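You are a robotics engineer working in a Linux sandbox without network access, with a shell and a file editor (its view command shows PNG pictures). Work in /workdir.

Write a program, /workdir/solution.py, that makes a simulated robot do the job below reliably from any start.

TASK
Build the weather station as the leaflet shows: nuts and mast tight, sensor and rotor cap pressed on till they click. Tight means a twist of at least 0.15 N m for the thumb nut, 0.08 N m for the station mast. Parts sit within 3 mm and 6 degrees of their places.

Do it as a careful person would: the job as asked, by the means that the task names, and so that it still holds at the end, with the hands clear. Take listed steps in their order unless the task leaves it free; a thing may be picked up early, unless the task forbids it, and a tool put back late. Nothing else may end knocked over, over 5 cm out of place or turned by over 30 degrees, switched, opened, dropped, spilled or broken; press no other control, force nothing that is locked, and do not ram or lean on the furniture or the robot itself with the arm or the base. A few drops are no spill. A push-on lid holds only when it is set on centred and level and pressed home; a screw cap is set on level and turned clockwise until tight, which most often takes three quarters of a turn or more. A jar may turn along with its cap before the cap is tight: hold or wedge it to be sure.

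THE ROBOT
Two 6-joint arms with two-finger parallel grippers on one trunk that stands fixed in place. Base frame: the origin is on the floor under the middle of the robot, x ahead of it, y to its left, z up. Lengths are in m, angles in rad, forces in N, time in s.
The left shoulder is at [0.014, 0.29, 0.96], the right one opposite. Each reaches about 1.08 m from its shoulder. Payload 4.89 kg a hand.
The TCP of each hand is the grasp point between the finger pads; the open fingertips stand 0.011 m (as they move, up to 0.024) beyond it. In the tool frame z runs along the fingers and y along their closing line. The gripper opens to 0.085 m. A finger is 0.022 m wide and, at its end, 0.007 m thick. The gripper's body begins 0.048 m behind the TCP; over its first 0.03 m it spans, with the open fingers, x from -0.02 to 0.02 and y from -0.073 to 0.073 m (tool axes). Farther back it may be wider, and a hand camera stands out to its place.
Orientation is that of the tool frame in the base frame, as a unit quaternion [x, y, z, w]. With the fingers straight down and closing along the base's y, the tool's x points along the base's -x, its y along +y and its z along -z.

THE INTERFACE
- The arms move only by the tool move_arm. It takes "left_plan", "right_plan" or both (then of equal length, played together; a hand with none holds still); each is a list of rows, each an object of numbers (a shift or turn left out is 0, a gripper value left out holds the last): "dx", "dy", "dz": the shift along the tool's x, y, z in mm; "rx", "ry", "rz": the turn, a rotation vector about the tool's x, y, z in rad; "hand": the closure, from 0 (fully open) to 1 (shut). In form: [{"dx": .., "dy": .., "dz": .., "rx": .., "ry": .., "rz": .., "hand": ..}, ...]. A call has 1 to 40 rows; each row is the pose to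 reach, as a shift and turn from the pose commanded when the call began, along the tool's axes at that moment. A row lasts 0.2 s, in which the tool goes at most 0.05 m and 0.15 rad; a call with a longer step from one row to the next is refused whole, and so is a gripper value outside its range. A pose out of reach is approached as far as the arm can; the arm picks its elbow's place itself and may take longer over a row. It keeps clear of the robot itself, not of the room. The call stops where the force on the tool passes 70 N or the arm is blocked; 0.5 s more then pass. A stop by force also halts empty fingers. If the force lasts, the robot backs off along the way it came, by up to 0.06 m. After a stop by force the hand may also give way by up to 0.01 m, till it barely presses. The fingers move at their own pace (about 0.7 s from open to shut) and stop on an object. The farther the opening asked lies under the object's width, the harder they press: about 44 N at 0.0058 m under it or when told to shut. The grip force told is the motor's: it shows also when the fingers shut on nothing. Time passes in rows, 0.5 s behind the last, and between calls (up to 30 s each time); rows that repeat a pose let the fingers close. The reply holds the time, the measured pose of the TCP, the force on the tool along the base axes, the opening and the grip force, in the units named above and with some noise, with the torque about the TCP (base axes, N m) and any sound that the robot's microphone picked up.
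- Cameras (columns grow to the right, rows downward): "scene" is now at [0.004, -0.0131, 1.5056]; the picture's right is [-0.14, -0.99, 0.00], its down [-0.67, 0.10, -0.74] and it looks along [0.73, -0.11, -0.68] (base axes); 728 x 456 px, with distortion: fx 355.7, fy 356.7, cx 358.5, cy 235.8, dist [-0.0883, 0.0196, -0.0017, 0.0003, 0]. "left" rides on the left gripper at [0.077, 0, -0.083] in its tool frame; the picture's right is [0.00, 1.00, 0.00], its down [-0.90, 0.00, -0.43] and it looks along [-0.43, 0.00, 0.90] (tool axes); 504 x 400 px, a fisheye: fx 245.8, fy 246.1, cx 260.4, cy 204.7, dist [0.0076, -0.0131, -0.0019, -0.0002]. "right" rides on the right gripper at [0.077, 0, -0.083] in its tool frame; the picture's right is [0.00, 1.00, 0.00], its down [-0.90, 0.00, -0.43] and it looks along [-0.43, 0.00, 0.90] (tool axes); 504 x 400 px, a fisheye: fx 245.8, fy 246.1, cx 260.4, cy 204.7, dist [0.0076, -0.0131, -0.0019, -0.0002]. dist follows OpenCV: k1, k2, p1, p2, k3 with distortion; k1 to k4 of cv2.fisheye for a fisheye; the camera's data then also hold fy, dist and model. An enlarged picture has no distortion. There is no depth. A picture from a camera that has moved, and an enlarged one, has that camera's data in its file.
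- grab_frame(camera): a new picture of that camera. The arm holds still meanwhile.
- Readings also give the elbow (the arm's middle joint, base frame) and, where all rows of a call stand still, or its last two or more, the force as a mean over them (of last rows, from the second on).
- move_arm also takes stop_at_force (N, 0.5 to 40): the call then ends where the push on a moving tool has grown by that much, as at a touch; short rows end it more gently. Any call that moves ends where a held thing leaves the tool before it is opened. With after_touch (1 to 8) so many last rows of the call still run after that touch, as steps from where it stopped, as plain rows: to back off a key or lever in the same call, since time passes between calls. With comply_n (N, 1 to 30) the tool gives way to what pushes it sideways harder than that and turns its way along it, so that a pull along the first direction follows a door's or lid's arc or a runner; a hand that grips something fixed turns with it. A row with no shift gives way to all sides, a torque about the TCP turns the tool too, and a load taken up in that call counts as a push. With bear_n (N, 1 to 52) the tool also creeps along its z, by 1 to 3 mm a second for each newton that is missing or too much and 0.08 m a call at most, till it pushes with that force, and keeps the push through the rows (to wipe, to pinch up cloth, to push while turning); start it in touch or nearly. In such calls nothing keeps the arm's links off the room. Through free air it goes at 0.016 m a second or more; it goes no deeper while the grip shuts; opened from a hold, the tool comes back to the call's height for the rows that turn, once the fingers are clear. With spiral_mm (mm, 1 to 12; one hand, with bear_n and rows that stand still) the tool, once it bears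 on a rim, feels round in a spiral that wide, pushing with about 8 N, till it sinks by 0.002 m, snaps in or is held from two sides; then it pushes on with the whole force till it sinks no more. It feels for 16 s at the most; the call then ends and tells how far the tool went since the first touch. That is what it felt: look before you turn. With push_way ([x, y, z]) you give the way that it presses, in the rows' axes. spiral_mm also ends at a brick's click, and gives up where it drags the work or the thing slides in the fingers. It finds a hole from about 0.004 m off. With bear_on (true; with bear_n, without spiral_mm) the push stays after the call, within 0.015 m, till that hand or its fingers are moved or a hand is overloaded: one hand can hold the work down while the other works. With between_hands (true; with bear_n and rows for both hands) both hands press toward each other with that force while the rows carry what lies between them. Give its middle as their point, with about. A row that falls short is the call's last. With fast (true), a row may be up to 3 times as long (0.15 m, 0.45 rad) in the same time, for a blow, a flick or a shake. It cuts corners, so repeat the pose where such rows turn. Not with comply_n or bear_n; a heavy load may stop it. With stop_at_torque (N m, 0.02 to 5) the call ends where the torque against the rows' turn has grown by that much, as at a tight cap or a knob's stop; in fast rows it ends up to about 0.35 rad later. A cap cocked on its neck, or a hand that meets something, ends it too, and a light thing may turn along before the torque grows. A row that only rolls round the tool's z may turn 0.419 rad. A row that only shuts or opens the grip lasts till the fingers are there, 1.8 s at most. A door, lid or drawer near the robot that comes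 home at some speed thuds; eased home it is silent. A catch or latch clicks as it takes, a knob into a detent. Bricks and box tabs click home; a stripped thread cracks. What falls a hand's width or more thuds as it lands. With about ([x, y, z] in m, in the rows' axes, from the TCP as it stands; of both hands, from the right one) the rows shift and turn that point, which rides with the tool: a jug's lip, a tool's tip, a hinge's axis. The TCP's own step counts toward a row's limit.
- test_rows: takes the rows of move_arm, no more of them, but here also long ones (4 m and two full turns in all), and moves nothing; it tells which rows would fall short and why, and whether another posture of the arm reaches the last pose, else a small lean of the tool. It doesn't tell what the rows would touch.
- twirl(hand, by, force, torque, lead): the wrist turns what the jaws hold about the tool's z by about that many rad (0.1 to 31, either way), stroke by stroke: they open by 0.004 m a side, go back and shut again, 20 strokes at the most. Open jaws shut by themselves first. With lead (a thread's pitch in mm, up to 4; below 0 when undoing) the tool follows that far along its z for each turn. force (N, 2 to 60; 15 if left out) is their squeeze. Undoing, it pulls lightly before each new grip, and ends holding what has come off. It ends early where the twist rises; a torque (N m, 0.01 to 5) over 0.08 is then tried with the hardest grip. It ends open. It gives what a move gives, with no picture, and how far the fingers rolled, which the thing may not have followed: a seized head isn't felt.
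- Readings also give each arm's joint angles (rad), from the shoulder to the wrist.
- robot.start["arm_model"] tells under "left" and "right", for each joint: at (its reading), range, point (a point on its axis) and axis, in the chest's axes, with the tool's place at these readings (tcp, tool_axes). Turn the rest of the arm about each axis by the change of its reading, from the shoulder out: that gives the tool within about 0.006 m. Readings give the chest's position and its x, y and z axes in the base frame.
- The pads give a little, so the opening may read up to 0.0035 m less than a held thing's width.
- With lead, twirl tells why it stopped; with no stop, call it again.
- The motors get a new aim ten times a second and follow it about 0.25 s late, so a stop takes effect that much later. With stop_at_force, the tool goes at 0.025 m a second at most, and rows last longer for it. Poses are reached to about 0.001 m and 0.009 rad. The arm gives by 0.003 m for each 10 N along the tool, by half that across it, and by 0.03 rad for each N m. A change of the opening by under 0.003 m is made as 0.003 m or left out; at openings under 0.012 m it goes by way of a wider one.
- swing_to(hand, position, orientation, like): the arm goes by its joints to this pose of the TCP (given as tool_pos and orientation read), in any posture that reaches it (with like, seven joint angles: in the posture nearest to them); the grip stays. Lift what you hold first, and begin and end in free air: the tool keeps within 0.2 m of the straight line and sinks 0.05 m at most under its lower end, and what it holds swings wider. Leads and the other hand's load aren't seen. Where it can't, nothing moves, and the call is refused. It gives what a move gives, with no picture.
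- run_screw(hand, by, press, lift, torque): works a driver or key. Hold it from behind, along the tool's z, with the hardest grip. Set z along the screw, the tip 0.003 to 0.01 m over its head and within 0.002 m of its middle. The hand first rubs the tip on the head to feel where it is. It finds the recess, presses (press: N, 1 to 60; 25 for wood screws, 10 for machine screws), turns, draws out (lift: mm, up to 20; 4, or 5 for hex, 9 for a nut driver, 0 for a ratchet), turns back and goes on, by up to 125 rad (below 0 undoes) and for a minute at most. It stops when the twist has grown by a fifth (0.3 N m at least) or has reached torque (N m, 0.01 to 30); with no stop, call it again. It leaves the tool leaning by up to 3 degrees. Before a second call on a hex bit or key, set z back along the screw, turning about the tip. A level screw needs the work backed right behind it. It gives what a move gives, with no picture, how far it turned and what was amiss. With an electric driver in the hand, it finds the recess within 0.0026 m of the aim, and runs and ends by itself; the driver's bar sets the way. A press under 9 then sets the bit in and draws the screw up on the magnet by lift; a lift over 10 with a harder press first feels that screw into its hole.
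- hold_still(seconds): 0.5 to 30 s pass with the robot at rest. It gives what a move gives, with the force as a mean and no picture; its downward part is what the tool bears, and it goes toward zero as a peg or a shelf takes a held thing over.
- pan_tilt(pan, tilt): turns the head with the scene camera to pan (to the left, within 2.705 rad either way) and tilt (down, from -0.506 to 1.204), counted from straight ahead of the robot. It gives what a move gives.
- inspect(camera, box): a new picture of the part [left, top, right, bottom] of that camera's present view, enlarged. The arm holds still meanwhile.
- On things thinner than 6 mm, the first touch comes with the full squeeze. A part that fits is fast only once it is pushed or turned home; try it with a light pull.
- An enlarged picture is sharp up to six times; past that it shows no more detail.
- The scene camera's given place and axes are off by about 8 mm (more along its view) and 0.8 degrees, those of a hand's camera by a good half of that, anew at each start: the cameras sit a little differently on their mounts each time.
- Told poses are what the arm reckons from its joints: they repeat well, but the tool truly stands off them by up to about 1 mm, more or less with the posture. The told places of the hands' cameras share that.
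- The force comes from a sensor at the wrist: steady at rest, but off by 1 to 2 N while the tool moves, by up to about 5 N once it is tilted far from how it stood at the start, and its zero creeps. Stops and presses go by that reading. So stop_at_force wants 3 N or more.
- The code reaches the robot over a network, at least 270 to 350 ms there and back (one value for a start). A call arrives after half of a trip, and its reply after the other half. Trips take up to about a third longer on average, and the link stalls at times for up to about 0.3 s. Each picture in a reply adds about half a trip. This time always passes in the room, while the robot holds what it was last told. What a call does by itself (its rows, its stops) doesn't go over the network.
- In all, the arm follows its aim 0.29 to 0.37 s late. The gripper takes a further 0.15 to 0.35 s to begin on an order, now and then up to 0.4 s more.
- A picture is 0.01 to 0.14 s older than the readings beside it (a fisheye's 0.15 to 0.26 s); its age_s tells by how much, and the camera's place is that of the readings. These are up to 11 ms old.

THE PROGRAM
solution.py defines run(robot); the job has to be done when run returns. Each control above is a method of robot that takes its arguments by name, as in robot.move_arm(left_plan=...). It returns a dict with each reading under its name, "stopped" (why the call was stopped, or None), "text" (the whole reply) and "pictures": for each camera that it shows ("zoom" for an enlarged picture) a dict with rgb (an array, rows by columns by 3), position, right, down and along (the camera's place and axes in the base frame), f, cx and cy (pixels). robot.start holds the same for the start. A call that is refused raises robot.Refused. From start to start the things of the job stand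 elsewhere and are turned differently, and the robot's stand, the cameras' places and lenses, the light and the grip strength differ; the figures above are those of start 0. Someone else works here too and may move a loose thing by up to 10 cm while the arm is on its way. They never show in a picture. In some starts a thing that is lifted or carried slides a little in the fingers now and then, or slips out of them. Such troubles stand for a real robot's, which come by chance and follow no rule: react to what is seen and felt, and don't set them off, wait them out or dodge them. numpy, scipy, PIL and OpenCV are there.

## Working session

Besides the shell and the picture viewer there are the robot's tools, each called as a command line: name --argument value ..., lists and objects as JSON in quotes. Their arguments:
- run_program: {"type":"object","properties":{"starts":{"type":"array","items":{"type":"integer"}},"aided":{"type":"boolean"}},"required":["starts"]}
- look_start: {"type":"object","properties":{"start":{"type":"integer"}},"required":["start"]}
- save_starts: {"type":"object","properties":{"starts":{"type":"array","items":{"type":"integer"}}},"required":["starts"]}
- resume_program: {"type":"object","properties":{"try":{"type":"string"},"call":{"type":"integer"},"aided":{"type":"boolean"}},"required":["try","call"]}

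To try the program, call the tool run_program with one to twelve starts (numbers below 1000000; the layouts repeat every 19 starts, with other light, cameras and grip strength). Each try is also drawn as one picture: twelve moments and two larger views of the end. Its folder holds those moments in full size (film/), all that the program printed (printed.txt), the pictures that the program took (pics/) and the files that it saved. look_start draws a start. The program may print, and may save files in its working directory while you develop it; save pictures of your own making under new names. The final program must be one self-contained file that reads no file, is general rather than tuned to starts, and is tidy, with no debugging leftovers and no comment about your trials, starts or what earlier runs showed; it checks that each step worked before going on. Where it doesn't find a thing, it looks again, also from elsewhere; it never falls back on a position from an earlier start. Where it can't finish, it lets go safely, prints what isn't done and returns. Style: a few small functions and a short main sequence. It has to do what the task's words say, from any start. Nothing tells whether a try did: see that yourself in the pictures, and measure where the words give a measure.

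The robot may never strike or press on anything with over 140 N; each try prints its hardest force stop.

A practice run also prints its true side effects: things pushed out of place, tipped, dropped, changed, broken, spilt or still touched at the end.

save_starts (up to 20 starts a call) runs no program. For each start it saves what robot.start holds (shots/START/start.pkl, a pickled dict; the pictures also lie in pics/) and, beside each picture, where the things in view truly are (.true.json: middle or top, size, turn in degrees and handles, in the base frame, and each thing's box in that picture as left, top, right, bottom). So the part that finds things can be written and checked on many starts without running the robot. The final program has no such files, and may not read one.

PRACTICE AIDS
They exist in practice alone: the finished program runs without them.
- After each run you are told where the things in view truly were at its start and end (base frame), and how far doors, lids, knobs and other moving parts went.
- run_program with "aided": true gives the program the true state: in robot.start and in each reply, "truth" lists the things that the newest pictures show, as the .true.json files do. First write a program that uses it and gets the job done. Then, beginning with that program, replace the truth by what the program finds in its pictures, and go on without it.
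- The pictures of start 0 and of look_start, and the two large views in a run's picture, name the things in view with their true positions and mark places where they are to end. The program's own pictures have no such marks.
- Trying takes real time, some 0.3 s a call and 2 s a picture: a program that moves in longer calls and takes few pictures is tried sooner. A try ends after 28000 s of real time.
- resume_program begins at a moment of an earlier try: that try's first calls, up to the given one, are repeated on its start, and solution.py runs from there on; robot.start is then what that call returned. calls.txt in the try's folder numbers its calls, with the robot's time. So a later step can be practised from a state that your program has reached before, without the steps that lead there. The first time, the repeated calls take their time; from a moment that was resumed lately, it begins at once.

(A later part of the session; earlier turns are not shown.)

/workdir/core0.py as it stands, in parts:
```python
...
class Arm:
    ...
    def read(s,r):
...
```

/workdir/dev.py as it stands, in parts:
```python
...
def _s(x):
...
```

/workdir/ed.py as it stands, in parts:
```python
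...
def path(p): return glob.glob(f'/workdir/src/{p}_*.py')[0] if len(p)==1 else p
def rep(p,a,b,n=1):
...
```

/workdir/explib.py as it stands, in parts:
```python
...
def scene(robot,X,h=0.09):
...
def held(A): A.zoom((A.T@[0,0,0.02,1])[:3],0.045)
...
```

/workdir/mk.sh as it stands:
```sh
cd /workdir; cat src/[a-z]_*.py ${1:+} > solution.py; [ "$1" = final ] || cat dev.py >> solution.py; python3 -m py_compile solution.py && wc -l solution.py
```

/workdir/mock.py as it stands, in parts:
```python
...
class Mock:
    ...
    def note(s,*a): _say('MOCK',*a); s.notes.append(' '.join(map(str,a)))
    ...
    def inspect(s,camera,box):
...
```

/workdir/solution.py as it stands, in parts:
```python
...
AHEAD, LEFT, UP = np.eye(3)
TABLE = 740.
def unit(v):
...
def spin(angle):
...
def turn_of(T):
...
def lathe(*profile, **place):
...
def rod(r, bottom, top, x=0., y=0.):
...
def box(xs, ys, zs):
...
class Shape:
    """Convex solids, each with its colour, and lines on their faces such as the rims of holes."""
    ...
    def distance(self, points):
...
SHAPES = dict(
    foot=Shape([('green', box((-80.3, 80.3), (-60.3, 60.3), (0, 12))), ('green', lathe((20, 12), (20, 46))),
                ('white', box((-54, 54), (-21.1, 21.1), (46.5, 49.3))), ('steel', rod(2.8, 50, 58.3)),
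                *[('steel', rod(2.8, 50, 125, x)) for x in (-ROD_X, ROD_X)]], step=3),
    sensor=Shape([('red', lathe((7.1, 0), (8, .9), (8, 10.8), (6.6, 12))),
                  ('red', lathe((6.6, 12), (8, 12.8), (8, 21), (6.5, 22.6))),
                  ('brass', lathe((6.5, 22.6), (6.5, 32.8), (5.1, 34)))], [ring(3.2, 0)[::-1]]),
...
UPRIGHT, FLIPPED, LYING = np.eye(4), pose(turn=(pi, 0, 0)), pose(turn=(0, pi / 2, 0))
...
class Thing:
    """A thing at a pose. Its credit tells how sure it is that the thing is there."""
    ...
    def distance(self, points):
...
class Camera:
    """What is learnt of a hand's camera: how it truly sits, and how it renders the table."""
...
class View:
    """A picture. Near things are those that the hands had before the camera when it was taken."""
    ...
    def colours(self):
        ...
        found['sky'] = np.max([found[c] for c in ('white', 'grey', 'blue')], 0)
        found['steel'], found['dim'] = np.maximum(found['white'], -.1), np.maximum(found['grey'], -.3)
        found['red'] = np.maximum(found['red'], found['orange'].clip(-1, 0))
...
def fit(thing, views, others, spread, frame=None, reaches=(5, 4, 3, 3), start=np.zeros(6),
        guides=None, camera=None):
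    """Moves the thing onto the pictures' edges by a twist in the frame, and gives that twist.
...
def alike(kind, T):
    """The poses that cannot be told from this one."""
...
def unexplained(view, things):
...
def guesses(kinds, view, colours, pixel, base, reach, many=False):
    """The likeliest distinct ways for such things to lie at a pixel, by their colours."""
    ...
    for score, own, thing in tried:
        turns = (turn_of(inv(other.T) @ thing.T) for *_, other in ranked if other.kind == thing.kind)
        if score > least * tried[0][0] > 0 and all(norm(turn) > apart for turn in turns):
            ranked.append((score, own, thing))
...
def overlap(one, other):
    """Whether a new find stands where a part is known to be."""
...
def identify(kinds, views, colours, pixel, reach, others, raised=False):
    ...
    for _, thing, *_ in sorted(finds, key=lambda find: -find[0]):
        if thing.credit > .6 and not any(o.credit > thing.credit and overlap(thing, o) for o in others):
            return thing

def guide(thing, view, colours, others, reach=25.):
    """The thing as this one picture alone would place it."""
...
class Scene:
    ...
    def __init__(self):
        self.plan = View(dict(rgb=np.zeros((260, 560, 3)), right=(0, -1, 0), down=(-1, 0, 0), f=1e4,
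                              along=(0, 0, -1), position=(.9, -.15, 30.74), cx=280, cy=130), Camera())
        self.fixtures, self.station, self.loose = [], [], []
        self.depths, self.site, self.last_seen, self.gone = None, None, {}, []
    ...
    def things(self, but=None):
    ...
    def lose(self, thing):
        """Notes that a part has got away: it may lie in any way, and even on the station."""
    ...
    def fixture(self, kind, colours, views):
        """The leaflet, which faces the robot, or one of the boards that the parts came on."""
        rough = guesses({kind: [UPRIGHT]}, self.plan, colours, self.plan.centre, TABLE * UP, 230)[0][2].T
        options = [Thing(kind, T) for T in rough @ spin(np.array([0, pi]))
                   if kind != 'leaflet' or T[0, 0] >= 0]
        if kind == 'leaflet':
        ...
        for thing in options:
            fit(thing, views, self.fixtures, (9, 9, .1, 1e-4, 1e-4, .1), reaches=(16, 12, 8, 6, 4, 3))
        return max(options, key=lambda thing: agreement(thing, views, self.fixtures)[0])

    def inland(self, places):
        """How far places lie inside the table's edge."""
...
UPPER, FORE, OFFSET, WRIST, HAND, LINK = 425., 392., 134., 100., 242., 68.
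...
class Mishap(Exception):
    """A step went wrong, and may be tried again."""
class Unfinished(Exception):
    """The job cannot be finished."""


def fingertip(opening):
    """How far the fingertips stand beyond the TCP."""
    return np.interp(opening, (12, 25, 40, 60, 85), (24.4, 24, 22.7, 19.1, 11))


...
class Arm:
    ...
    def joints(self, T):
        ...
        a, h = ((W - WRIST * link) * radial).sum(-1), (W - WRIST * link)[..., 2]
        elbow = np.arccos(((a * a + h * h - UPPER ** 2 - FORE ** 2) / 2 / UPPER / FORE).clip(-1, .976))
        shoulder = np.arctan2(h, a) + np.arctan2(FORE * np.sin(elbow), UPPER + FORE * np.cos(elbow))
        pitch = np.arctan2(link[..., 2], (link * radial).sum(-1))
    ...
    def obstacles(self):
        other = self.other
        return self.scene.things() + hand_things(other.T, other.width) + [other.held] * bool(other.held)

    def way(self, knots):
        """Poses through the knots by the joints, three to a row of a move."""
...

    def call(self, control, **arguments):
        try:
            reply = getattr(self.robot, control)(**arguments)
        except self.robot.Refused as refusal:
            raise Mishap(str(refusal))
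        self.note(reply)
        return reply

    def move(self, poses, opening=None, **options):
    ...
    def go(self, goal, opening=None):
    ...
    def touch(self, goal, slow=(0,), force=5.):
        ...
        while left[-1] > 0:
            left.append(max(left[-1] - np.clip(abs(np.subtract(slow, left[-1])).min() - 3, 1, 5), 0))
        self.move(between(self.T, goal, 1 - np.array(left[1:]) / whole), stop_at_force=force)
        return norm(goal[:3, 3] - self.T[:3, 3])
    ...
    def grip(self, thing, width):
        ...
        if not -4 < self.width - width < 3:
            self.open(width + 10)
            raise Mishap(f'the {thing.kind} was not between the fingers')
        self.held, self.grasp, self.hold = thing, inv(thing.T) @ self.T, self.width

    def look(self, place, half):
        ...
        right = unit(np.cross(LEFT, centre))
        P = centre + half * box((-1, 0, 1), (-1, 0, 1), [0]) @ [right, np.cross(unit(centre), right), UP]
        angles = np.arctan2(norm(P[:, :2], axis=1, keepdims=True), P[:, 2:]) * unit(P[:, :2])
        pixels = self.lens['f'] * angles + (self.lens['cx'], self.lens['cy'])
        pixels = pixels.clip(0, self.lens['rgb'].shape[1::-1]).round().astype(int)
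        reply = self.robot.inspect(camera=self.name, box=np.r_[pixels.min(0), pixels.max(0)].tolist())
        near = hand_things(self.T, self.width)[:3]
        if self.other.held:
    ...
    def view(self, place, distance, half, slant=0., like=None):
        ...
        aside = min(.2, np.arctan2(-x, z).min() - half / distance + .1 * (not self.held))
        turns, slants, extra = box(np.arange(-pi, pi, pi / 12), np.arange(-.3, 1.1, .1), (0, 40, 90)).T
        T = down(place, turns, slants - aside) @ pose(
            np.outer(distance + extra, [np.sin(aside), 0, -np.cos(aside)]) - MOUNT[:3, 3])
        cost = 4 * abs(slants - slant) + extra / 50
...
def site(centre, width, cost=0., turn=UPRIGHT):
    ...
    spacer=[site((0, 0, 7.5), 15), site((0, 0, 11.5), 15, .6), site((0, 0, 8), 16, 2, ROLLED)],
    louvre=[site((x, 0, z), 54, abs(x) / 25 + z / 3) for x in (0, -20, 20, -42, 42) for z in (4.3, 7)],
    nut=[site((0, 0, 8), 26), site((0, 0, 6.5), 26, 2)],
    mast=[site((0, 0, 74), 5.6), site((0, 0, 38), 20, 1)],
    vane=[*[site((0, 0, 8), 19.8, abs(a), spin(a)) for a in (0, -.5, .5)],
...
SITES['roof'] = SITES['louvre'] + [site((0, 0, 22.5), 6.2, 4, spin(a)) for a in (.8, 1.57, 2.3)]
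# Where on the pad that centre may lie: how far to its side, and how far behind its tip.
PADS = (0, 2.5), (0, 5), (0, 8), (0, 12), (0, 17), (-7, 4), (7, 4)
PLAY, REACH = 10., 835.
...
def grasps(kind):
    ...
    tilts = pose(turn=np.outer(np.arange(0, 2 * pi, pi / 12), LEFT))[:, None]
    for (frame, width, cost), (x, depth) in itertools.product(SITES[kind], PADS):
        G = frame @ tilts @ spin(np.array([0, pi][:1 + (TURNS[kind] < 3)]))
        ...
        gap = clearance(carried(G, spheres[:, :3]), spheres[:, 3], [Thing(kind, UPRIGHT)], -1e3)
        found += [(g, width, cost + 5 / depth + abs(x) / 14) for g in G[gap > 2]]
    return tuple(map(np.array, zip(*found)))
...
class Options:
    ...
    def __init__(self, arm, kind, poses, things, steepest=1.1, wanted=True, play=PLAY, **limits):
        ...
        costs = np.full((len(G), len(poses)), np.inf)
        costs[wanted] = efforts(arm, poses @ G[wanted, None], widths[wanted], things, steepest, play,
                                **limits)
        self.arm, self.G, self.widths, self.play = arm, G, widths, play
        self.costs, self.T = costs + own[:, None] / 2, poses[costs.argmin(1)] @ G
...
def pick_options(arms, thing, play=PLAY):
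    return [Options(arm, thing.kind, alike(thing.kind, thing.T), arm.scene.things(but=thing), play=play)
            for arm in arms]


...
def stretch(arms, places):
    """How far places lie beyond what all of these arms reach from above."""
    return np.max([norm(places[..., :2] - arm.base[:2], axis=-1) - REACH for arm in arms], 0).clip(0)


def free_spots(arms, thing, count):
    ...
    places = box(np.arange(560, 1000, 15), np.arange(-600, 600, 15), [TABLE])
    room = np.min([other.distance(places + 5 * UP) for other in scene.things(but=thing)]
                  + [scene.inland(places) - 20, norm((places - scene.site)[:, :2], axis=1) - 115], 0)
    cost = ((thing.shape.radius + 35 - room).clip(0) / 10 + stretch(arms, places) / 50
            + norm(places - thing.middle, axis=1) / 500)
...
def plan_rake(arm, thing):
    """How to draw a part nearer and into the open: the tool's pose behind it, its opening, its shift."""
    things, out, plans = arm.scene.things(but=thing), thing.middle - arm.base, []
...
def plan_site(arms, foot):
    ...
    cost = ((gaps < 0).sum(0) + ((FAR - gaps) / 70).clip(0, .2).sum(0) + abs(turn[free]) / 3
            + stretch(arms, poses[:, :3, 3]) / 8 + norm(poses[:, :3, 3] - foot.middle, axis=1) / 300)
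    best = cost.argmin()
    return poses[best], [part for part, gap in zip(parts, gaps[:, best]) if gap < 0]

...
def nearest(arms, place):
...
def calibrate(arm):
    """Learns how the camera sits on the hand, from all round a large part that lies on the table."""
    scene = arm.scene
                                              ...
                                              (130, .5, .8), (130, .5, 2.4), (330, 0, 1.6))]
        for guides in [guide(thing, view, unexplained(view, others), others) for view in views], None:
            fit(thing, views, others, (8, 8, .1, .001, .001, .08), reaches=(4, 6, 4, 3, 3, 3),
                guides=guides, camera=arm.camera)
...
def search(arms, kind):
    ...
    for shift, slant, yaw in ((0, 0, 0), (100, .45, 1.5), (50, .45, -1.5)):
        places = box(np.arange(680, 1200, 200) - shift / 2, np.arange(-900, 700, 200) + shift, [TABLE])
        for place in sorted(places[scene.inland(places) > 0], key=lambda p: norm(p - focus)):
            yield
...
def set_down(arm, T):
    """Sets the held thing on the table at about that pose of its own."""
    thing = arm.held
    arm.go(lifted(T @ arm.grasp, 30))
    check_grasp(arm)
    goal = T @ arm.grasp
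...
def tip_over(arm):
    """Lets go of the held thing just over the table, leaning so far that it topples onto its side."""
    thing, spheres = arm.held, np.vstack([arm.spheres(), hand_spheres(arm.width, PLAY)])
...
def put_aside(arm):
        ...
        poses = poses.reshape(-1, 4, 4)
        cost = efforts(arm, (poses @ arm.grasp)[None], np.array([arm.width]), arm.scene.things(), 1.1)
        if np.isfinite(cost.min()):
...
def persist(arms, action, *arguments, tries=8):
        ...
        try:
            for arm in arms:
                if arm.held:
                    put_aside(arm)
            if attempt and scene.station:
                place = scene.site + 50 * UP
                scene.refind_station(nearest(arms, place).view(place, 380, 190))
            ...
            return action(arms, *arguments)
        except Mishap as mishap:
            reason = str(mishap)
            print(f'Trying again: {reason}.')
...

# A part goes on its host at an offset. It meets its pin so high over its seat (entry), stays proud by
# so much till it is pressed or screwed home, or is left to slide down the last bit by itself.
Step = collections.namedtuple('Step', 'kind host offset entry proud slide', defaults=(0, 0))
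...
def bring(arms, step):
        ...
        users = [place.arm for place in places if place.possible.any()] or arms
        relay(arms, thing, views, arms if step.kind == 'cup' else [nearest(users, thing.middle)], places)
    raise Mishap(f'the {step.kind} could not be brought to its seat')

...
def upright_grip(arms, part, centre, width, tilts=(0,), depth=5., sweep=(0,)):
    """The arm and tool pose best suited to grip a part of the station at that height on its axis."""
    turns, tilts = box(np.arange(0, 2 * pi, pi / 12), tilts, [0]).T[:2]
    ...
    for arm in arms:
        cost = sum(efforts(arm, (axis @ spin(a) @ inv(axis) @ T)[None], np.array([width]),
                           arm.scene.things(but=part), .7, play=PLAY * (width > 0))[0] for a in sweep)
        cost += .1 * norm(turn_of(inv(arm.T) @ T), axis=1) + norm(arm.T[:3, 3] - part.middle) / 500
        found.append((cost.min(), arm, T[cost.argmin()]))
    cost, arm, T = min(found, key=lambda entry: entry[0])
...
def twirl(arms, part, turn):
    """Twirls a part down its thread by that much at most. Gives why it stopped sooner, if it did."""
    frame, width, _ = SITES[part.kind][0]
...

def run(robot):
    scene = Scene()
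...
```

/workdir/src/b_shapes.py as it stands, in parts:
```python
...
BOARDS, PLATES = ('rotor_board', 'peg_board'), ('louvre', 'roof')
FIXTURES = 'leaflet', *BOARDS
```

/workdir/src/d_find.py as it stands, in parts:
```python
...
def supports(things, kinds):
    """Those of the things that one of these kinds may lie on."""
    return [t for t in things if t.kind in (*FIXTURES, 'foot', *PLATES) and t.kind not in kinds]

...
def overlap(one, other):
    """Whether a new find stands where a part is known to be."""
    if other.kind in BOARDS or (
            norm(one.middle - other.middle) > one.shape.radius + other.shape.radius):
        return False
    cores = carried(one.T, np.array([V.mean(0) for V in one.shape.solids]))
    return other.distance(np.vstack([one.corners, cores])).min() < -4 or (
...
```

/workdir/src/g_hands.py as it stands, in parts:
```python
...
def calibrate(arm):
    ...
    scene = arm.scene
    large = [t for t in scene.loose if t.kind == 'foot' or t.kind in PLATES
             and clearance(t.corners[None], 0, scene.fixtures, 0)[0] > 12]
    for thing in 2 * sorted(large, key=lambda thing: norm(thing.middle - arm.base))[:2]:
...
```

```bash
cd /workdir; cat > tmp/m2.py <<'E'
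exec(open('/workdir/lib.py').read())
import re,glob,collections
# depth of every grasp taken in late batches, and whether it missed
stat=collections.defaultdict(lambda:[0,0])
for f in sorted(glob.glob('runs/02[78]_*/log.txt')):
    L=open(f).read().split('\n')
    for i,l in enumerate(L):
        m=re.search(r'> take \w+:\d+ (\d+) (\w+)\(',l)
        if m:
            k,kind=int(m[1]),m[2]; G,W,C=grasps(kind)
            miss=any('between the fingers' in x for x in L[i+1:i+6])
            s=stat[kind,round(float(W[k]),1),round(float(C[k]),2)]; s[0]+=1; s[1]+=miss
for k in sorted(stat): print(k,stat[k])
E
python tmp/m2.py; cat > tmp/m3.py <<'E'
import re,glob,collections
c=collections.Counter()
for f in sorted(glob.glob('/workdir/runs/02[0-8]_*/log.txt')):
    for m in re.finditer(r"! (mount|stand_foot|survey|press_home|screw_nut|screw_mast) Mishap\('([^']*)",open(f).read()): c[m[2][:60]]+=1
print(len(glob.glob('/workdir/runs/02[0-8]_*/log.txt')))
for k,v in c.most_common(): print(v,k)
E
python tmp/m3.py
```

```text
('cap', 25.6, 2.0) [11, 0]
('collar', 18.0, 1.0) [9, 0]
('collar', 18.0, 1.23) [1, 0]
('cup', 11.0, 1.75) [1, 0]
('cup', 31.5, 4.75) [1, 0]
('cup', 32.0, 0.62) [9, 0]
('cup', 32.0, 1.0) [13, 0]
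('cup', 32.0, 1.75) [1, 0]
('cup', 32.0, 2.0) [6, 2]
('cup', 32.0, 2.2) [2, 0]
('cup', 32.0, 2.95) [1, 0]
('cup', 32.0, 3.2) [3, 0]
('foot', 42.3, 0.29) [10, 0]
('foot', 42.3, 0.94) [1, 0]
('hub', 50.0, 1.0) [10, 0]
('louvre', 54.0, 3.33) [25, 0]
('louvre', 54.0, 4.08) [3, 0]
('louvre', 54.0, 4.13) [4, 0]
('louvre', 54.0, 4.88) [2, 0]
('mast', 5.6, 0.29) [10, 0]
('nut', 26.0, 1.0) [20, 0]
('nut', 26.0, 1.75) [3, 0]
('nut', 26.0, 2.0) [1, 0]
('roof', 6.2, 5.75) [3, 0]
('roof', 54.0, 3.33) [3, 0]
('roof', 54.0, 4.13) [3, 0]
('roof', 54.0, 4.33) [1, 0]
('roof', 54.0, 4.88) [1, 0]
('sensor', 16.0, 1.0) [1, 0]
('sensor', 16.0, 1.75) [12, 0]
('spacer', 15.0, 1.0) [44, 0]
('spacer', 15.0, 1.23) [5, 0]
('spacer', 15.0, 1.6) [8, 0]
('spacer', 15.0, 1.75) [1, 0]
('spacer', 15.0, 2.35) [6, 1]
('vane', 19.8, 1.0) [6, 0]
('vane', 19.8, 1.75) [1, 0]
('vane', 19.8, 2.0) [1, 0]
('vane', 19.8, 2.5) [2, 0]
42
19 the louvre does not go on
8 the cup does not go on
6 the spacer slipped out
6 the nut is not on its seat
6 the spacer is not on its seat
5 the spacer is no longer there
3 the vane slipped out
3 the cup was not between the fingers
3 the nut is not tight: the jaws are shut, and hold nothing
3 the spacer slipped
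2 the louvre is not on its seat
2 the sensor does not go on
2 the collar slipped out
2 the fingers met something beside the spacer
2 the louvre sits badly in the fingers
2 the roof slipped out
2 the nut slipped out
2 the nut could not be brought to its seat
2 the cup is not on its seat
1 the louvre was not between the fingers
1 the cup sits badly in the fingers
1 the sensor slipped out
1 the louvre is no longer there
1 the foot is not where it was
1 the nut is not tight: the grip shut on nothing
1 the cup slipped out
1 the spacer lies where it cannot be taken
1 the cap is not on its seat
1 the cup slipped
1 the mast is not yet tight
1 the foot slipped
1 the spacer was not between the fingers
```

```bash
cd /workdir; cat > tmp/m4.py <<'E'
exec(open('/workdir/lib.py').read())
G,W,C=grasps('cup')
for j in (24,25):
    hand=hand_things(G[j],W[j]+PLAY)
    for i in (988,1036,1084,989,1037,1085):
        s=hand_spheres(W[i],PLAY)
        g=clearance(carried(G[i],s[:,:3])[None],s[:,3],hand,-1e3)[0]
        print(j,i,round(C[i],2),point(G[i],fingertip(W[i])*UP).round(1),round(g,1),round(C[i]/2+30/min(g,9),2))
E
python tmp/m4.py; cat ed.py; sed -n 1,12p mock.py | cut -c1-200
```

```text
24 988 2.0 [42.4 -1.4  4. ] 11.5 4.33
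24 1036 1.0 [41.7 -3.8  4. ] 11.1 3.83
24 1084 0.62 [40.9 -6.7  4. ] 10.5 3.65
24 989 2.0 [42.4 -1.4  4. ] 11.5 4.33
24 1037 1.0 [41.7 -3.8  4. ] 11.1 3.83
24 1085 0.62 [40.9 -6.7  4. ] 10.5 3.65
25 988 2.0 [42.4 -1.4  4. ] 11.5 4.33
25 1036 1.0 [41.7 -3.8  4. ] 11.1 3.83
25 1084 0.62 [40.9 -6.7  4. ] 10.5 3.65
25 989 2.0 [42.4 -1.4  4. ] 11.5 4.33
25 1037 1.0 [41.7 -3.8  4. ] 11.1 3.83
25 1085 0.62 [40.9 -6.7  4. ] 10.5 3.65
import glob,re
def path(p): return glob.glob(f'/workdir/src/{p}_*.py')[0] if len(p)==1 else p
def rep(p,a,b,n=1):
    p=path(p); s=open(p).read(); assert s.count(a)>=1,(p,a); assert n==0 or s.count(a)==n,(p,a,s.count(a)); open(p,'w').write(s.replace(a,b))
def fn(p,name,new):
    "replace a function or method"
    p=path(p); s=open(p).read(); m=re.search(rf'^( *)(def|class) {name}\b.*\n((\1 +.*|\s*)\n)*',s+'\n',re.M); assert m,name
    old=m.group(0).rstrip('\n'); assert old in s; open(p,'w').write(s.replace(old,new.strip('\n')))
import sys,pickle,time,io
exec(open('/workdir/lib.py').read())
exec(compile(open('/workdir/dev.py').read(),'/workdir/dev.py','exec'))
def world(k):
    g=pickle.load(open('/workdir/tmp/good.pkl','rb'))[k]; h=pickle.load(open('/workdir/tmp/things.pkl','rb'))[k]
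    W=[Thing(a,T) for a,T in g]
    for a,T in h:
        if a=='spacer' and sum(t.kind==a for t in W)<6 and all(norm(t.T[:3,3]-T[:3,3])>15 for t in W): W.append(Thing(a,T))
    for t in W:
        if t.T[2,2]>.98 and t.kind in KIT and t.kind not in('vane','cup'):
            t.T=pose(np.r_[t.T[:2,3],TABLE+8*(t.T[2,3]>744 and t.kind not in PLATES)])@spin(turn_of(t.T)[2])
        t.T=lifted(t.T,max(TABLE-t.corners[:,2].min(),0))
```

```bash
cd /workdir; cp -r src old/src_028b 2>/dev/null; cat > tmp/e1.py <<'E'
import sys; sys.path.insert(0,'/workdir')
from ed import *
# --- behaviour
rep('f',"""# Where on the pad that centre may lie: how far to its side, and how far behind its tip.
PADS = (0, 2.5), (0, 5), (0, 8), (0, 12), (0, 17), (-7, 4), (7, 4)""",
"""# Where on the pad that centre may lie: how far to its side, how far behind its tip, at what cost.
PADS = (0, 2.5, 4), (0, 5, 1), (0, 8, .62), (0, 12, .42), (0, 17, .3), (-7, 4, 1.75), (7, 4, 1.75)""")
rep('f',"(x, depth) in itertools","(x, depth, risk) in itertools")
rep('f',"cost + 5 / depth + abs(x) / 14","cost + risk")
rep('e',"""            self.open(width + 10)
            raise""","""            self.open(width + 10)
            self.scene.lose(thing)
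            raise""")
rep('e',"""    def call(self, control, **arguments):
        try:
            reply = getattr(self.robot, control)(**arguments)
        except self.robot.Refused as refusal:
            raise Mishap(str(refusal))
        self.note(reply)
        return reply
""","""    def ask(self, control, **arguments):
        try:
            return getattr(self.robot, control)(**arguments)
        except self.robot.Refused as refusal:
            raise Mishap(str(refusal))

    def call(self, control, **arguments):
        self.note(reply := self.ask(control, **arguments))
        return reply
""")
rep('e','''    """The job cannot be finished."""

''','''    """The job cannot be finished."""


# A search or a fit that comes up empty is tried again like any other mishap.
SETBACKS = Mishap, ValueError, IndexError, cv2.error

''')
rep('g',"except Mishap as mishap:\n            reason = str(mishap)","except SETBACKS as setback:\n            reason = str(setback)")
rep('h',"""    for arm in arms:
        with contextlib.suppress(Mishap):
            if arm.held:
                put_aside(arm)
            arm.go(arm.home)""","""    for arm in arms:
        withdraw(arm)""")
rep('h',"def run(robot):",'''def withdraw(arm):
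    """Sets down what the hand still holds, and takes it clear of the table."""
    with contextlib.suppress(*SETBACKS):
        if arm.held:
            put_aside(arm)
    with contextlib.suppress(*SETBACKS):
        arm.go(arm.home)


def run(robot):''')
# --- layout only
rep('b',"""    foot=Shape([('green', box((-80.3, 80.3), (-60.3, 60.3), (0, 12))), ('green', lathe((20, 12), (20, 46))),
                ('white', box((-54, 54), (-21.1, 21.1), (46.5, 49.3))), ('steel', rod(2.8, 50, 58.3)),
""","""    foot=Shape([('green', box((-80.3, 80.3), (-60.3, 60.3), (0, 12))),
                ('green', lathe((20, 12), (20, 46))),
                ('white', box((-54, 54), (-21.1, 21.1), (46.5, 49.3))),
                ('steel', rod(2.8, 50, 58.3)),
""")
rep('c',"found['steel'], found['dim'] = np.maximum(found['white'], -.1), np.maximum(found['grey'], -.3)","found['steel'], found['dim'] = found['white'].clip(-.1), found['grey'].clip(-.3)")
rep('d',"""        turns = (turn_of(inv(other.T) @ thing.T) for *_, other in ranked if other.kind == thing.kind)
""","""        turns = (turn_of(inv(t.T) @ thing.T) for *_, t in ranked if t.kind == thing.kind)
""")
rep('d',"""        if thing.credit > .6 and not any(o.credit > thing.credit and overlap(thing, o) for o in others):
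""","""        surer = [other for other in others if other.credit > thing.credit]
        if thing.credit > .6 and not any(overlap(thing, other) for other in surer):
""")
rep('d',"""        self.plan = View(dict(rgb=np.zeros((260, 560, 3)), right=(0, -1, 0), down=(-1, 0, 0), f=1e4,
                              along=(0, 0, -1), position=(.9, -.15, 30.74), cx=280, cy=130), Camera())
""","""        overhead = dict(rgb=np.zeros((260, 560, 3)), position=(.9, -.15, 30.74), right=-LEFT,
                        down=-AHEAD, along=-UP, f=1e4, cx=280, cy=130)
        self.plan = View(overhead, Camera())
""")
rep('d',"""        rough = guesses({kind: [UPRIGHT]}, self.plan, colours, self.plan.centre, TABLE * UP, 230)[0][2].T
        options = [Thing(kind, T) for T in rough @ spin(np.array([0, pi]))
""","""        rough = guesses({kind: [UPRIGHT]}, self.plan, colours, self.plan.centre, TABLE * UP, 230)
        options = [Thing(kind, T) for T in rough[0][2].T @ spin(np.array([0, pi]))
""")
rep('d',"""            fit(thing, views, self.fixtures, (9, 9, .1, 1e-4, 1e-4, .1), reaches=(16, 12, 8, 6, 4, 3))
""","""            fit(thing, views, self.fixtures, (9, 9, .1, 1e-4, 1e-4, .1),
                reaches=(16, 12, 8, 6, 4, 3))
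""")
rep('e',"""        elbow = np.arccos(((a * a + h * h - UPPER ** 2 - FORE ** 2) / 2 / UPPER / FORE).clip(-1, .976))
""","""        bend = (a * a + h * h - UPPER ** 2 - FORE ** 2) / 2 / UPPER / FORE
        elbow = np.arccos(bend.clip(-1, .976))
""")
rep('e',"""        other = self.other
        return self.scene.things() + hand_things(other.T, other.width) + [other.held] * bool(other.held)
""","""        other = self.other
        load = [other.held] if other.held else []
        return self.scene.things() + hand_things(other.T, other.width) + load
""")
rep('e',"""            left.append(max(left[-1] - np.clip(abs(np.subtract(slow, left[-1])).min() - 3, 1, 5), 0))
""","""            step = np.clip(abs(np.subtract(slow, left[-1])).min() - 3, 1, 5)
            left.append(max(left[-1] - step, 0))
""")
rep('e',"""        P = centre + half * box((-1, 0, 1), (-1, 0, 1), [0]) @ [right, np.cross(unit(centre), right), UP]
""","""        axes = [right, np.cross(unit(centre), right), UP]
        P = centre + half * box((-1, 0, 1), (-1, 0, 1), [0]) @ axes
""")
rep('e',"""        reply = self.robot.inspect(camera=self.name, box=np.r_[pixels.min(0), pixels.max(0)].tolist())
""","""        corners = np.r_[pixels.min(0), pixels.max(0)].tolist()
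        reply = self.ask('inspect', camera=self.name, box=corners)
""")
rep('e',"""        turns, slants, extra = box(np.arange(-pi, pi, pi / 12), np.arange(-.3, 1.1, .1), (0, 40, 90)).T
""","""        turns, slants, extra = box(
            np.arange(-pi, pi, pi / 12), np.arange(-.3, 1.1, .1), (0, 40, 90)).T
""")
rep('f',"""    louvre=[site((x, 0, z), 54, abs(x) / 25 + z / 3) for x in (0, -20, 20, -42, 42) for z in (4.3, 7)],
""","""    louvre=[site((x, 0, z), 54, abs(x) / 25 + z / 3)
            for x in (0, -20, 20, -42, 42) for z in (4.3, 7)],
""")
rep('f',"""        costs[wanted] = efforts(arm, poses @ G[wanted, None], widths[wanted], things, steepest, play,
                                **limits)
""","""        costs[wanted] = efforts(arm, poses @ G[wanted, None], widths[wanted], things, steepest,
                                play, **limits)
""")
rep('f',"""    return [Options(arm, thing.kind, alike(thing.kind, thing.T), arm.scene.things(but=thing), play=play)
            for arm in arms]
""","""    poses, things = alike(thing.kind, thing.T), arms[0].scene.things(but=thing)
    return [Options(arm, thing.kind, poses, things, play=play) for arm in arms]
""")
rep('f',"""    return np.max([norm(places[..., :2] - arm.base[:2], axis=-1) - REACH for arm in arms], 0).clip(0)
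""","""    farthest = np.max([norm(places[..., :2] - arm.base[:2], axis=-1) for arm in arms], 0)
    return (farthest - REACH).clip(0)
""")
rep('f',"""    room = np.min([other.distance(places + 5 * UP) for other in scene.things(but=thing)]
                  + [scene.inland(places) - 20, norm((places - scene.site)[:, :2], axis=1) - 115], 0)
""","""    room = np.min([*[other.distance(places + 5 * UP) for other in scene.things(but=thing)],
                   scene.inland(places) - 20, norm((places - scene.site)[:, :2], axis=1) - 115], 0)
""")
rep('f','''"""How to draw a part nearer and into the open: the tool's pose behind it, its opening, its shift."""''','''"""How to draw a part into the open: the tool's pose behind it, its opening and its shift."""''')
rep('f',"""            + stretch(arms, poses[:, :3, 3]) / 8 + norm(poses[:, :3, 3] - foot.middle, axis=1) / 300)
""","""            + stretch(arms, poses[:, :3, 3]) / 8
            + norm(poses[:, :3, 3] - foot.middle, axis=1) / 300)
""")
rep('g','''"""Learns how the camera sits on the hand, from all round a large part that lies on the table."""''','''"""Learns how the camera sits on the hand, from all round a large part on the table."""''')
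rep('g',"""        for guides in [guide(thing, view, unexplained(view, others), others) for view in views], None:
""","""        singly = [guide(thing, view, unexplained(view, others), others) for view in views]
        for guides in singly, None:
""")
rep('g',"""        places = box(np.arange(680, 1200, 200) - shift / 2, np.arange(-900, 700, 200) + shift, [TABLE])
""","""        places = box(range(680, 1200, 200), range(-900, 700, 200), [TABLE]) + (-shift / 2, shift, 0)
""")
rep('g','''"""Lets go of the held thing just over the table, leaning so far that it topples onto its side."""''','''"""Lets go of the held thing just over the table, leaning so far that it topples."""''')
rep('g',"""    thing = arm.held
    arm.scene.upset.add(thing.kind)
""","""    thing, things = arm.held, arm.scene.things()
    arm.scene.upset.add(thing.kind)
""")
rep('g',"np.array([arm.width]), arm.scene.things(), 1.1)","np.array([arm.width]), things, 1.1)")
rep('h',"""# A part goes on its host at an offset. It meets its pin so high over its seat (entry), stays proud by
# so much till""","""# A part goes on its host at an offset. It meets its pin so high over its seat (entry), stays proud
# by so much till""")
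rep('h',"""        relay(arms, thing, views, arms if step.kind == 'cup' else [nearest(users, thing.middle)], places)
""","""        users = arms if step.kind == 'cup' else [nearest(users, thing.middle)]
        relay(arms, thing, views, users, places)
""")
rep('h','''"""The arm and tool pose best suited to grip a part of the station at that height on its axis."""''','''"""The best arm and tool pose to grip a part of the station at that height on its axis."""''')
rep('h',"""        cost = sum(efforts(arm, (axis @ spin(a) @ inv(axis) @ T)[None], np.array([width]),
                           arm.scene.things(but=part), .7, play=PLAY * (width > 0))[0] for a in sweep)
""","""        cost = sum(efforts(arm, (axis @ spin(a) @ inv(axis) @ T)[None], np.array([width]),
                           arm.scene.things(but=part), .7, play=PLAY * (width > 0))[0]
                   for a in sweep)
""")
rep('h','''"""Twirls a part down its thread by that much at most. Gives why it stopped sooner, if it did."""''','''"""Twirls a part down its thread by that much at most. Gives why it stopped, if it did."""''')
E
python tmp/e1.py && awk 'length>100 {print FILENAME": "FNR": "length}' src/*.py; ./mk.sh; python -m pyflakes solution.py 2>&1 | head
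(OMP_NUM_THREADS=1 SLIP=0.01 timeout 560 python mock.py 3 > tmp/o3.txt 2>&1 &  OMP_NUM_THREADS=1 timeout 560 python mock.py 16 > tmp/o16.txt 2>&1; wait); tail -5 tmp/o3.txt tmp/o16.txt | cut -c1-300
```

```text
2041 solution.py
python3.13: No module named pyflakestail: option used in invalid context -- 5
```

```bash
cd /workdir; for f in tmp/o3.txt tmp/o16.txt; do tail -n 6 $f | cut -c1-300; done
```

```text
3 on:6 cpu 96 the louvre slipped.x3 | Not finished: no louvre is to be found. Not yet put on: louvre, spacer, spacer, roof, nut, nut, mast, vane, collar, hub, cup, cup, cup, cap. | calls 493 t 1063 cpu 96 mem 334 []
16 on:20 cpu 133 The weather station is built. | calls 608 t 1471 cpu 134 mem 402 []
```

```bash
cd /workdir; grep -n -i -E "slip|Mishap|DROP|mount" tmp/mock3.txt | cut -c1-220 | tail -24; grep -n -i "slip" mock.py | cut -c1-260
```

```text
86: 107  199.5  24.6 > mount  sensor#1 21:04:45
139: 141  267.8  31.8   MOCK seated sensor off 0.11 drop -0.0
146: 148  281.8  32.2 > mount  spacer#2 21:04:52
175: 167  329.2  35.6   MOCK seated spacer off 0.15 drop 8.1
178: 170  333.2  36.0 > mount  spacer#3 21:04:56
207: 189  379.4  39.6   MOCK seated spacer off 0.06 drop 8.2
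210: 192  383.4  40.1 > mount  louvre#4 21:05:00
227: 204  404.7  43.0   MOCK slip louvre(689.1,21.3,14.0 up-1.00)
229: 205  406.2  43.0 ! mount Mishap('the louvre slipped')
232: 210  417.9  43.7 > mount  louvre#4 21:05:04
265: 237  474.5  50.5   MOCK slip louvre(774.7,-21.4,0.0 up1.00)
267: 238  476.2  50.5 ! mount Mishap('the louvre slipped')
270: 242  481.6  51.2 > mount  louvre#4 21:05:11
297: 261  521.0  55.5   MOCK seated louvre off 0.75 drop 0.0
300: 264  525.0  56.0 > mount  spacer#5 21:05:16
329: 283  568.1  61.5   MOCK seated spacer off 0.11 drop 6.3
332: 286  571.9  62.5 > mount  spacer#6 21:05:23
361: 307  621.2  67.3   MOCK seated spacer off 0.3 drop 6.2
364: 310  625.0  68.1 > mount  louvre#7 21:05:28
384: 323  651.0  72.6   MOCK slip louvre(650.9,-303.9,14.0 up-1.00)
386: 324  654.3  72.6 ! mount Mishap('the louvre slipped')
388: 328  659.1  73.5 > mount  louvre#7 21:05:34
397: 491 1056.8  96.3 ! mount Unfinished('no louvre is to be found')
59:    def __init__(s,k,slip=0,someone=0):
60:        s.rng=np.random.default_rng(k); s.W=world(k%19); s.t=0; s.tq=0; s.slip=slip; s.someone=someone; s.station=[]; s.notes=[]
145:                if s.slip and not stop_at_force and d>30 and h[0].kind!='foot' and s.rng.random()<s.slip:
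150:                    s.note('slip',_s(t)); return s.reply('the held thing left the tool','thud')
167:        m=Mock(k,float(os.environ.get('SLIP',0))); t0=time.process_time(); buf=io.StringIO()
169:        bad=collections.Counter(n for n in m.notes if not n.startswith(('seated','slip')))
```

```bash
cd /workdir; sed -n 364,398p tmp/mock3.txt | cut -c1-260; sed -n 145,150p mock.py | cut -c1-300; python - <<'E'
exec(open('/workdir/lib.py').read())
g=pickle.load(open('/workdir/tmp/good.pkl','rb'))[3]
for a,T in g: print(a,T[:3,3].round(0),T[2,2].round(2))
E
```

```text
 310  625.0  68.1 > mount  louvre#7 21:05:28
 310  625.0  68.1   > look_over  louvre#7
 312  628.3  68.5       settle foot(655.1,-135.1,0.0 up1.00 c1.45) (v312) moved [0.1, -0.1, -0.3] turn [-0.0, 0.0, -0.2] share 0.98
 312  628.3  68.5   < look_over -> False
 312  628.3  68.5   > bring  louvre#7
 312  628.3  68.5     > find  louvre
 312  628.3  68.5       > examine  louvre(635.0,-390.0,-0.1 up1.00 c1.30)
 317  640.0  69.8           settle louvre(635.1,-390.0,0.1 up1.00 c1.25) (v315 v317) moved [-0.0, -0.0, 0.0] turn [0.0, -0.0, 0.0] share 0.82
 317  640.0  70.0           settle louvre(635.0,-390.0,8.4 up-1.00 c0.77) (v315 v317) moved [0.5, -0.1, -4.2] turn [0.0, 0.0, -0.1] share 0.94
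 317  640.0  70.2           settle louvre(635.2,-389.9,8.9 up-1.00 c0.30) (v315 v317) moved [0.2, -0.3, -4.9] turn [4.8, -2.2, -33.5] share 0.67
 317  640.0  70.5           settle louvre(635.1,-390.0,0.1 up1.00 c0.40) (v315 v317) moved [-0.1, -0.1, 0.2] turn [0.2, 0.0, -33.3] share 0.82
 317  640.0  70.6           locate +louvre(635.1,-390.0,0.1 up1.00 c1.32) -louvre(635.0,-390.0,-0.1 up1.00 c1.30)
 317  640.0  70.6       < examine -> (louvre(635.1,-390.0,0.1 up1.00 c1.32) (v315 v317))
 317  640.0  70.6     < find -> (louvre(635.1,-390.0,0.1 up1.00 c1.32) (v315 v317))
 317  640.0  71.6     = best_pair (left:40 right:150) (left:680 right:688) -> (right:150 right:688 372)
 317  640.0  71.6     > take right:150 372 louvre(635.1,-390.0,0.1 up1.00 c1.32) (v315 v317)
 319  643.4  72.3         settle louvre(635.1,-390.0,0.0 up1.00 c1.32) (v315 v317 v319) moved [-0.0, 0.0, -0.1] turn [0.0, 0.0, -0.0] share 0.80
 321  647.4  72.3         [move_arm right {'stop_at_force': 5.0}] z=22.2 w=64.0 F=[0, 0, 0] 
 321  647.4  72.3       = touch right [635.1,-390.0,22.2 lean0.00] -> 0.06
 323  651.0  72.4   < bring -> right
 323  651.0  72.6   MOCK slip louvre(650.9,-303.9,14.0 up-1.00)
 324  654.3  72.6     [move_arm right {}] z=170.5 w=0.0 F=[0, 0, 0] the held thing left the tool | thud
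 324  654.3  72.6 ! mount Mishap('the louvre slipped')
 326  657.2  72.8 > survey_round  [665.0, -218.6, 895.3]
 328  659.1  73.5 > mount  louvre#7 21:05:34
 328  659.1  73.5   > look_over  louvre#7
 330  661.4  74.1       settle foot(655.2,-135.1,0.0 up1.00 c1.45) (v330) moved [0.0, -0.0, -0.3] turn [-0.0, 0.0, 0.1] share 0.98
 332  663.9  74.8       settle louvre(653.0,-134.4,77.6 up1.00) (v330 v332) moved [-2.1, 0.4, 3.2] turn [-0.0, -0.0, -0.1] share 0.26
 332  663.9  74.9     = is_seated  louvre#7 (v330 v332) -> None
 332  663.9  74.9   > bring  louvre#7
 332  663.9  74.9     > find  louvre
 491 1056.8  96.3     ! find Unfinished('no louvre is to be found')
 491 1056.8  96.3   ! bring Unfinished('no louvre is to be found')
 491 1056.8  96.3 ! mount Unfinished('no louvre is to be found')
 493 1062.6  96.3 END foot(655.2,-135.1,0.3 up1.00 c1.45) sensor(655.2,-134.9,50.3 up1.00) spacer(658.0,-172.8,50.5 up1.00) spacer(652.4,-97.1,50.2 up1.00) louvre(655.8,-134.7,55.3 up1.00) spacer(658.1,-172.7,69.5 up1.00) spacer(652.6,-97.1,69.2 up1.00)
                if s.slip and not stop_at_force and d>30 and h[0].kind!='foot' and s.rng.random()<s.slip:
                    t=h[0]; s.held[a]=None; s.w[a]=0
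                    for _ in range(50):
                        t.T=resting(t.kind,RESTS[t.kind][s.rng.integers(len(RESTS[t.kind]))],s.rng.random()*6.3,np.r_[T[:2,3]+s.rng.normal(0,50,2),TABLE]).T
                        if t.T[0,3]>600 and min(o.distance(t.corners).min() for o in s.W if o is not t)>2: break
                    s.note('slip',_s(t)); return s.reply('the held thing left the tool','thud')
leaflet [1160.  -58.  740.] 1.0
rotor_board [ 794. -419.  740.] 1.0
peg_board [791. 200. 740.] 1.0
foot [ 868. -176.  740.] 1.0
roof [879.  23. 740.] 1.0
louvre [ 702. -137.  745.] 1.0
louvre [695.  46. 740.] 1.0
cup [ 967. -191.  748.] -0.02
cap [ 937. -310.  740.] 1.0
collar [ 742. -245.  740.] 1.0
hub [ 653. -292.  743.] 1.0
spacer [780. -56. 741.] 1.0
spacer [818. -33. 739.] 1.0
cup [ 716. -602.  748.] -0.01
vane [ 955. -517.  741.] 1.0
cup [ 980. -396.  748.] 0.01
nut [1014.  276.  738.] 1.0
nut [642. 182. 740.] 1.0
spacer [629. 266. 740.] 1.0
spacer [642. 299. 741.] 1.0
sensor [935.  89. 747.] -0.01
mast [ 848. -520.  746.] 1.0
```

```bash
cd /workdir; cat > tmp/e2.py <<'E'
import sys; sys.path.insert(0,'/workdir')
from ed import *
rep('d','''    """Whether a new find stands where a part is known to be."""
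    if other.kind in BOARDS or (
            norm(one.middle - other.middle) > one.shape.radius + other.shape.radius):
        return False
''','''    """Whether a new find stands where a part is known to be. A plate may lie on a smaller part."""
    if (other.kind in BOARDS or one.kind in PLATES and other.kind not in LARGE
            or norm(one.middle - other.middle) > one.shape.radius + other.shape.radius):
        return False
''')
rep('d',"t.kind in (*FIXTURES, 'foot', *PLATES) and","t.kind in LARGE and")
rep('b',"FIXTURES = 'leaflet', *BOARDS","FIXTURES = 'leaflet', *BOARDS\nLARGE = *FIXTURES, 'foot', *PLATES")
rep('g',"""    large = [t for t in scene.loose if t.kind == 'foot' or t.kind in PLATES
""","""    large = [t for t in scene.loose if t.kind == 'foot' or t.kind in PLATES
""")
rep('/workdir/mock.py',"""                if s.slip and not stop_at_force and d>30 and h[0].kind!='foot' and s.rng.random()<s.slip:""",
"""                if os.environ.get('LEAN') and h[0].kind in PLATES and d>30 and not stop_at_force and not getattr(h[0],'dropped',0) and s.rng.random()<.3:
                    t=h[0]; s.held[a]=None; s.w[a]=0; t.dropped=1
                    small=sorted([o for o in s.W if o.kind in('hub','cup','nut','cap','collar','vane') and o not in s.station and o.T[2,3]<760],key=lambda o:norm(o.middle-T[:3,3]))
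                    for k in range(400):
                        o=small[k//40]; yaw=s.rng.random()*6.3; top=o.corners[:,2].max()-TABLE; c=o.corners[o.corners[:,2]>TABLE+top-2].mean(0)
                        t.T=resting(t.kind,pose(turn=(0,-np.arctan(top/95),0))@RESTS[t.kind][s.rng.integers(2)],yaw,np.r_[c[:2],TABLE]-spin(yaw)[:3,0]*s.rng.uniform(38,52)).T
                        if t.T[0,3]>620 and min(min(q.distance(carried(t.T,t.shape.points)).min(),t.distance(q.corners).min()) for q in s.W if q is not t and q is not o)>2: break
                    s.note('slip',_s(t),'on',_s(o)); return s.reply('the held thing left the tool','thud')
                if s.slip and not stop_at_force and d>30 and h[0].kind!='foot' and s.rng.random()<s.slip:""")
E
python tmp/e2.py; ./mk.sh; grep -n "import os" mock.py | head -2; sed -n 160,175p mock.py | cut -c1-250
(OMP_NUM_THREADS=1 LEAN=1 timeout 560 python mock.py 3 5 > tmp/o3.txt 2>&1 &  OMP_NUM_THREADS=1 LEAN=1 timeout 560 python mock.py 7 11 > tmp/o16.txt 2>&1; wait); for f in tmp/o3.txt tmp/o16.txt; do tail -n 6 $f | cut -c1-400; done
```

```text
2042 solution.py
15:import os
173:    import os
                for t in s.W:
                    if t.kind in KIT and A.gaps(T[None],hand_spheres(s.w[a]),[t],0)[0]<0: t.T=pose((T-P)[:3,3]*(1,1,0))@t.T
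            sp=hand_spheres(s.w[a]); others=[t for t in s.W if not(h and t is h[0])]+hand_things(s.T[b:='left' if a=='right' else 'right'],s.w[b])
            if not h and stop_at_force and s.w[a]<1 and s.station and T[2,3]-24.4<s.station[-1].corners[:,2].max(): return s.reply('force')
            if A.gaps(T[None],sp,others)[0]<-.5: hit|={'hand hits '+t.kind+str(sp[(t.distance(carried(T,sp[:,:3]))-sp[:,3]).argmin()].round().tolist()) for t in others if A.gaps(T[None],sp,[t],0)[0]<-.5} or {'hand hits table'}
            if h and not stop_at_force: hit|={f'{h[0].kind} hits '+t.kind for t in others if norm(t.middle-h[0].middle)<t.shape.radius+h[0].shape.radius and t.kind!='finger' and t.distance(carried(h[0].T,h[0].shape.points[::5])).min()<-1.5}
        if hit: s.note('HIT',hit)
        return s.reply()
    def hold_still(s,seconds): s.tq+=.02; return s.reply()
    def twirl(s,hand,by,lead,torque,**k):
        s.t+=100; s.w[hand]=dict(nut=32,mast=14)[s.station[-1].kind]; t=s.station[-1]; d={'nut':5.4,'mast':4}[t.kind]; t.T=lifted(t.T,-d); s.T[hand]=lifted(s.T[hand],-d)
        return s.reply('the twist at the wrist rose to the torque asked for')
if __name__=='__main__':
    import os
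    for k in map(int,sys.argv[1:]):
        m=Mock(k,float(os.environ.get('SLIP',0))); t0=time.process_time(); buf=io.StringIO()
3 on:20 cpu 178 the louvre slipped.x2 | the roof slipped. | The weather station is built. | calls 728 t 1686 cpu 178 mem 340 ['spiral louvre 0.97', 'spiral roof 1.06']
5 on:20 cpu 172 the louvre slipped.x2 | the roof slipped. | The weather station is built. | calls 670 t 1567 cpu 350 mem 374 []
7 on:20 cpu 173 the louvre slipped.x2 | the roof slipped. | The weather station is built. | calls 699 t 1611 cpu 173 mem 402 ["HIT {'louvre hits cap'}", "HIT {'louvre hits vane'}"]
11 on:20 cpu 172 the louvre slipped.x2 | the roof slipped. | The weather station is built. | calls 706 t 1693 cpu 345 mem 434 []
```

```bash
cd /workdir; grep -h -E "MOCK (slip|HIT|spiral)|> take .*(louvre|roof)|> relay|Mishap" tmp/mock3.txt tmp/mock7.txt | cut -c1-170
```

```text
  71  135.2  18.9   > relay  louvre(702.1,-136.6,0.1 up1.00 c1.30) (v69 v71) (right)
  71  135.2  19.6     > take right:130 372 louvre(702.1,-136.6,0.1 up1.00 c1.30) (v69 v71)
  78  150.1  20.3       MOCK slip louvre(715.5,-218.2,11.2 up0.98) on collar(741.7,-245.3,0.0 up1.00)
  79  151.6  20.3     ! set_down Mishap('the louvre slipped')
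  79  151.6  20.3   ! relay Mishap('the louvre slipped')
  79  151.6  20.3 ! stand_foot Mishap('the louvre slipped')
  91  167.2  23.5   > relay  louvre(715.5,-218.2,11.1 up0.98 c1.36) (v89 v91) (right)
  91  167.2  25.9     > take right:992 372 louvre(715.5,-218.2,11.1 up0.98 c1.36) (v89 v91)
 136  250.2  36.6     > relay  sensor(935.1,89.1,7.9 up-0.00 c1.26) (v134 v136) (left) (left:94 right:94)
 219  422.7  59.2     > take left:140 372 louvre(695.1,46.1,0.0 up1.00 c1.34) (v217 v219)
 225  436.1  60.1   MOCK slip louvre(655.7,222.6,8.6 up0.99) on nut(642.1,181.8,0.0 up1.00)
 226  437.6  60.1 ! mount Mishap('the louvre slipped')
 239  459.5  64.5     > take right:130 372 louvre(635.1,-390.0,0.1 up1.00 c1.34) (v237 v239)
 321  612.6  86.5     > take right:540 114 louvre(655.7,222.6,8.6 up0.99 c1.39) (v319 v321)
 333  639.4  87.9     MOCK spiral louvre 0.97
 388  754.6 107.2     > take left:204 372 roof(879.0,23.1,0.0 up1.00 c1.37) (v386 v388)
 397  772.9 108.7     MOCK slip roof(770.4,-224.1,11.2 up0.98) on collar(741.7,-245.3,0.0 up1.00)
 398  774.0 108.7   ! lower Mishap('the roof slipped')
 398  774.0 108.7 ! mount Mishap('the roof slipped')
 412  796.6 115.3     > take right:1040 114 roof(770.4,-224.1,11.2 up0.98 c1.43) (v410 v412)
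 422  814.5 116.8     MOCK spiral roof 1.06
 460  986.3 126.6     > relay  nut(1014.5,275.8,0.4 up1.00 c1.34) (v458 v460) (left) (left:8 right:8)
  71  136.0  19.2   > relay  louvre(684.0,-209.0,0.0 up1.00 c1.26) (v69 v71) (right)
  71  136.0  19.6     > take right:36 962 louvre(684.0,-209.0,0.0 up1.00 c1.26) (v69 v71)
  75  145.5  20.2       MOCK HIT {'louvre hits cap'}
  77  149.0  20.3       MOCK slip louvre(716.0,-324.2,16.9 up0.96) on vane(692.9,-322.8,0.2 up1.00)
  78  151.3  20.3     ! set_down Mishap('the louvre slipped')
  78  151.3  20.3   ! relay Mishap('the louvre slipped')
  78  151.3  20.3 ! stand_foot Mishap('the louvre slipped')
  90  167.9  24.1   > relay  cup(733.3,-143.8,6.6 up0.03 c1.43) (v88 v90) (right)
 108  207.2  28.8   > relay  cap(685.9,-208.0,7.8 up1.00 c1.48) (v106 v108) (right)
 219  429.4  59.1     > take right:762 114 louvre(716.2,-324.2,16.8 up0.96 c1.30) (v217 v219)
 223  436.2  59.9       MOCK HIT {'louvre hits vane'}
 224  437.8  59.9       MOCK HIT {'louvre hits vane'}
 277  534.2  77.6     > take left:108 372 louvre(859.2,247.9,0.0 up1.00 c1.32) (v275 v277)
 283  545.8  78.3   MOCK slip louvre(755.4,334.5,21.7 up-0.99) on nut(749.3,285.1,0.0 up1.00)
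 284  547.1  78.3 ! mount Mishap('the louvre slipped')
 298  577.1  83.9     > take left:972 2495 louvre(755.4,334.5,21.8 up-0.99 c1.41) (v296 v298)
 374  732.4 104.2     > take right:198 372 roof(853.4,-56.2,0.0 up1.00 c1.37) (v372 v374)
 380  743.5 105.0   MOCK slip roof(798.1,-54.3,8.6 up0.99) on nut(757.5,-50.4,0.0 up1.00)
 381  744.8 105.0 ! mount Mishap('the roof slipped')
 393  761.4 110.9     > take right:646 114 roof(798.1,-54.3,8.6 up0.99 c1.34) (v391 v393)
```

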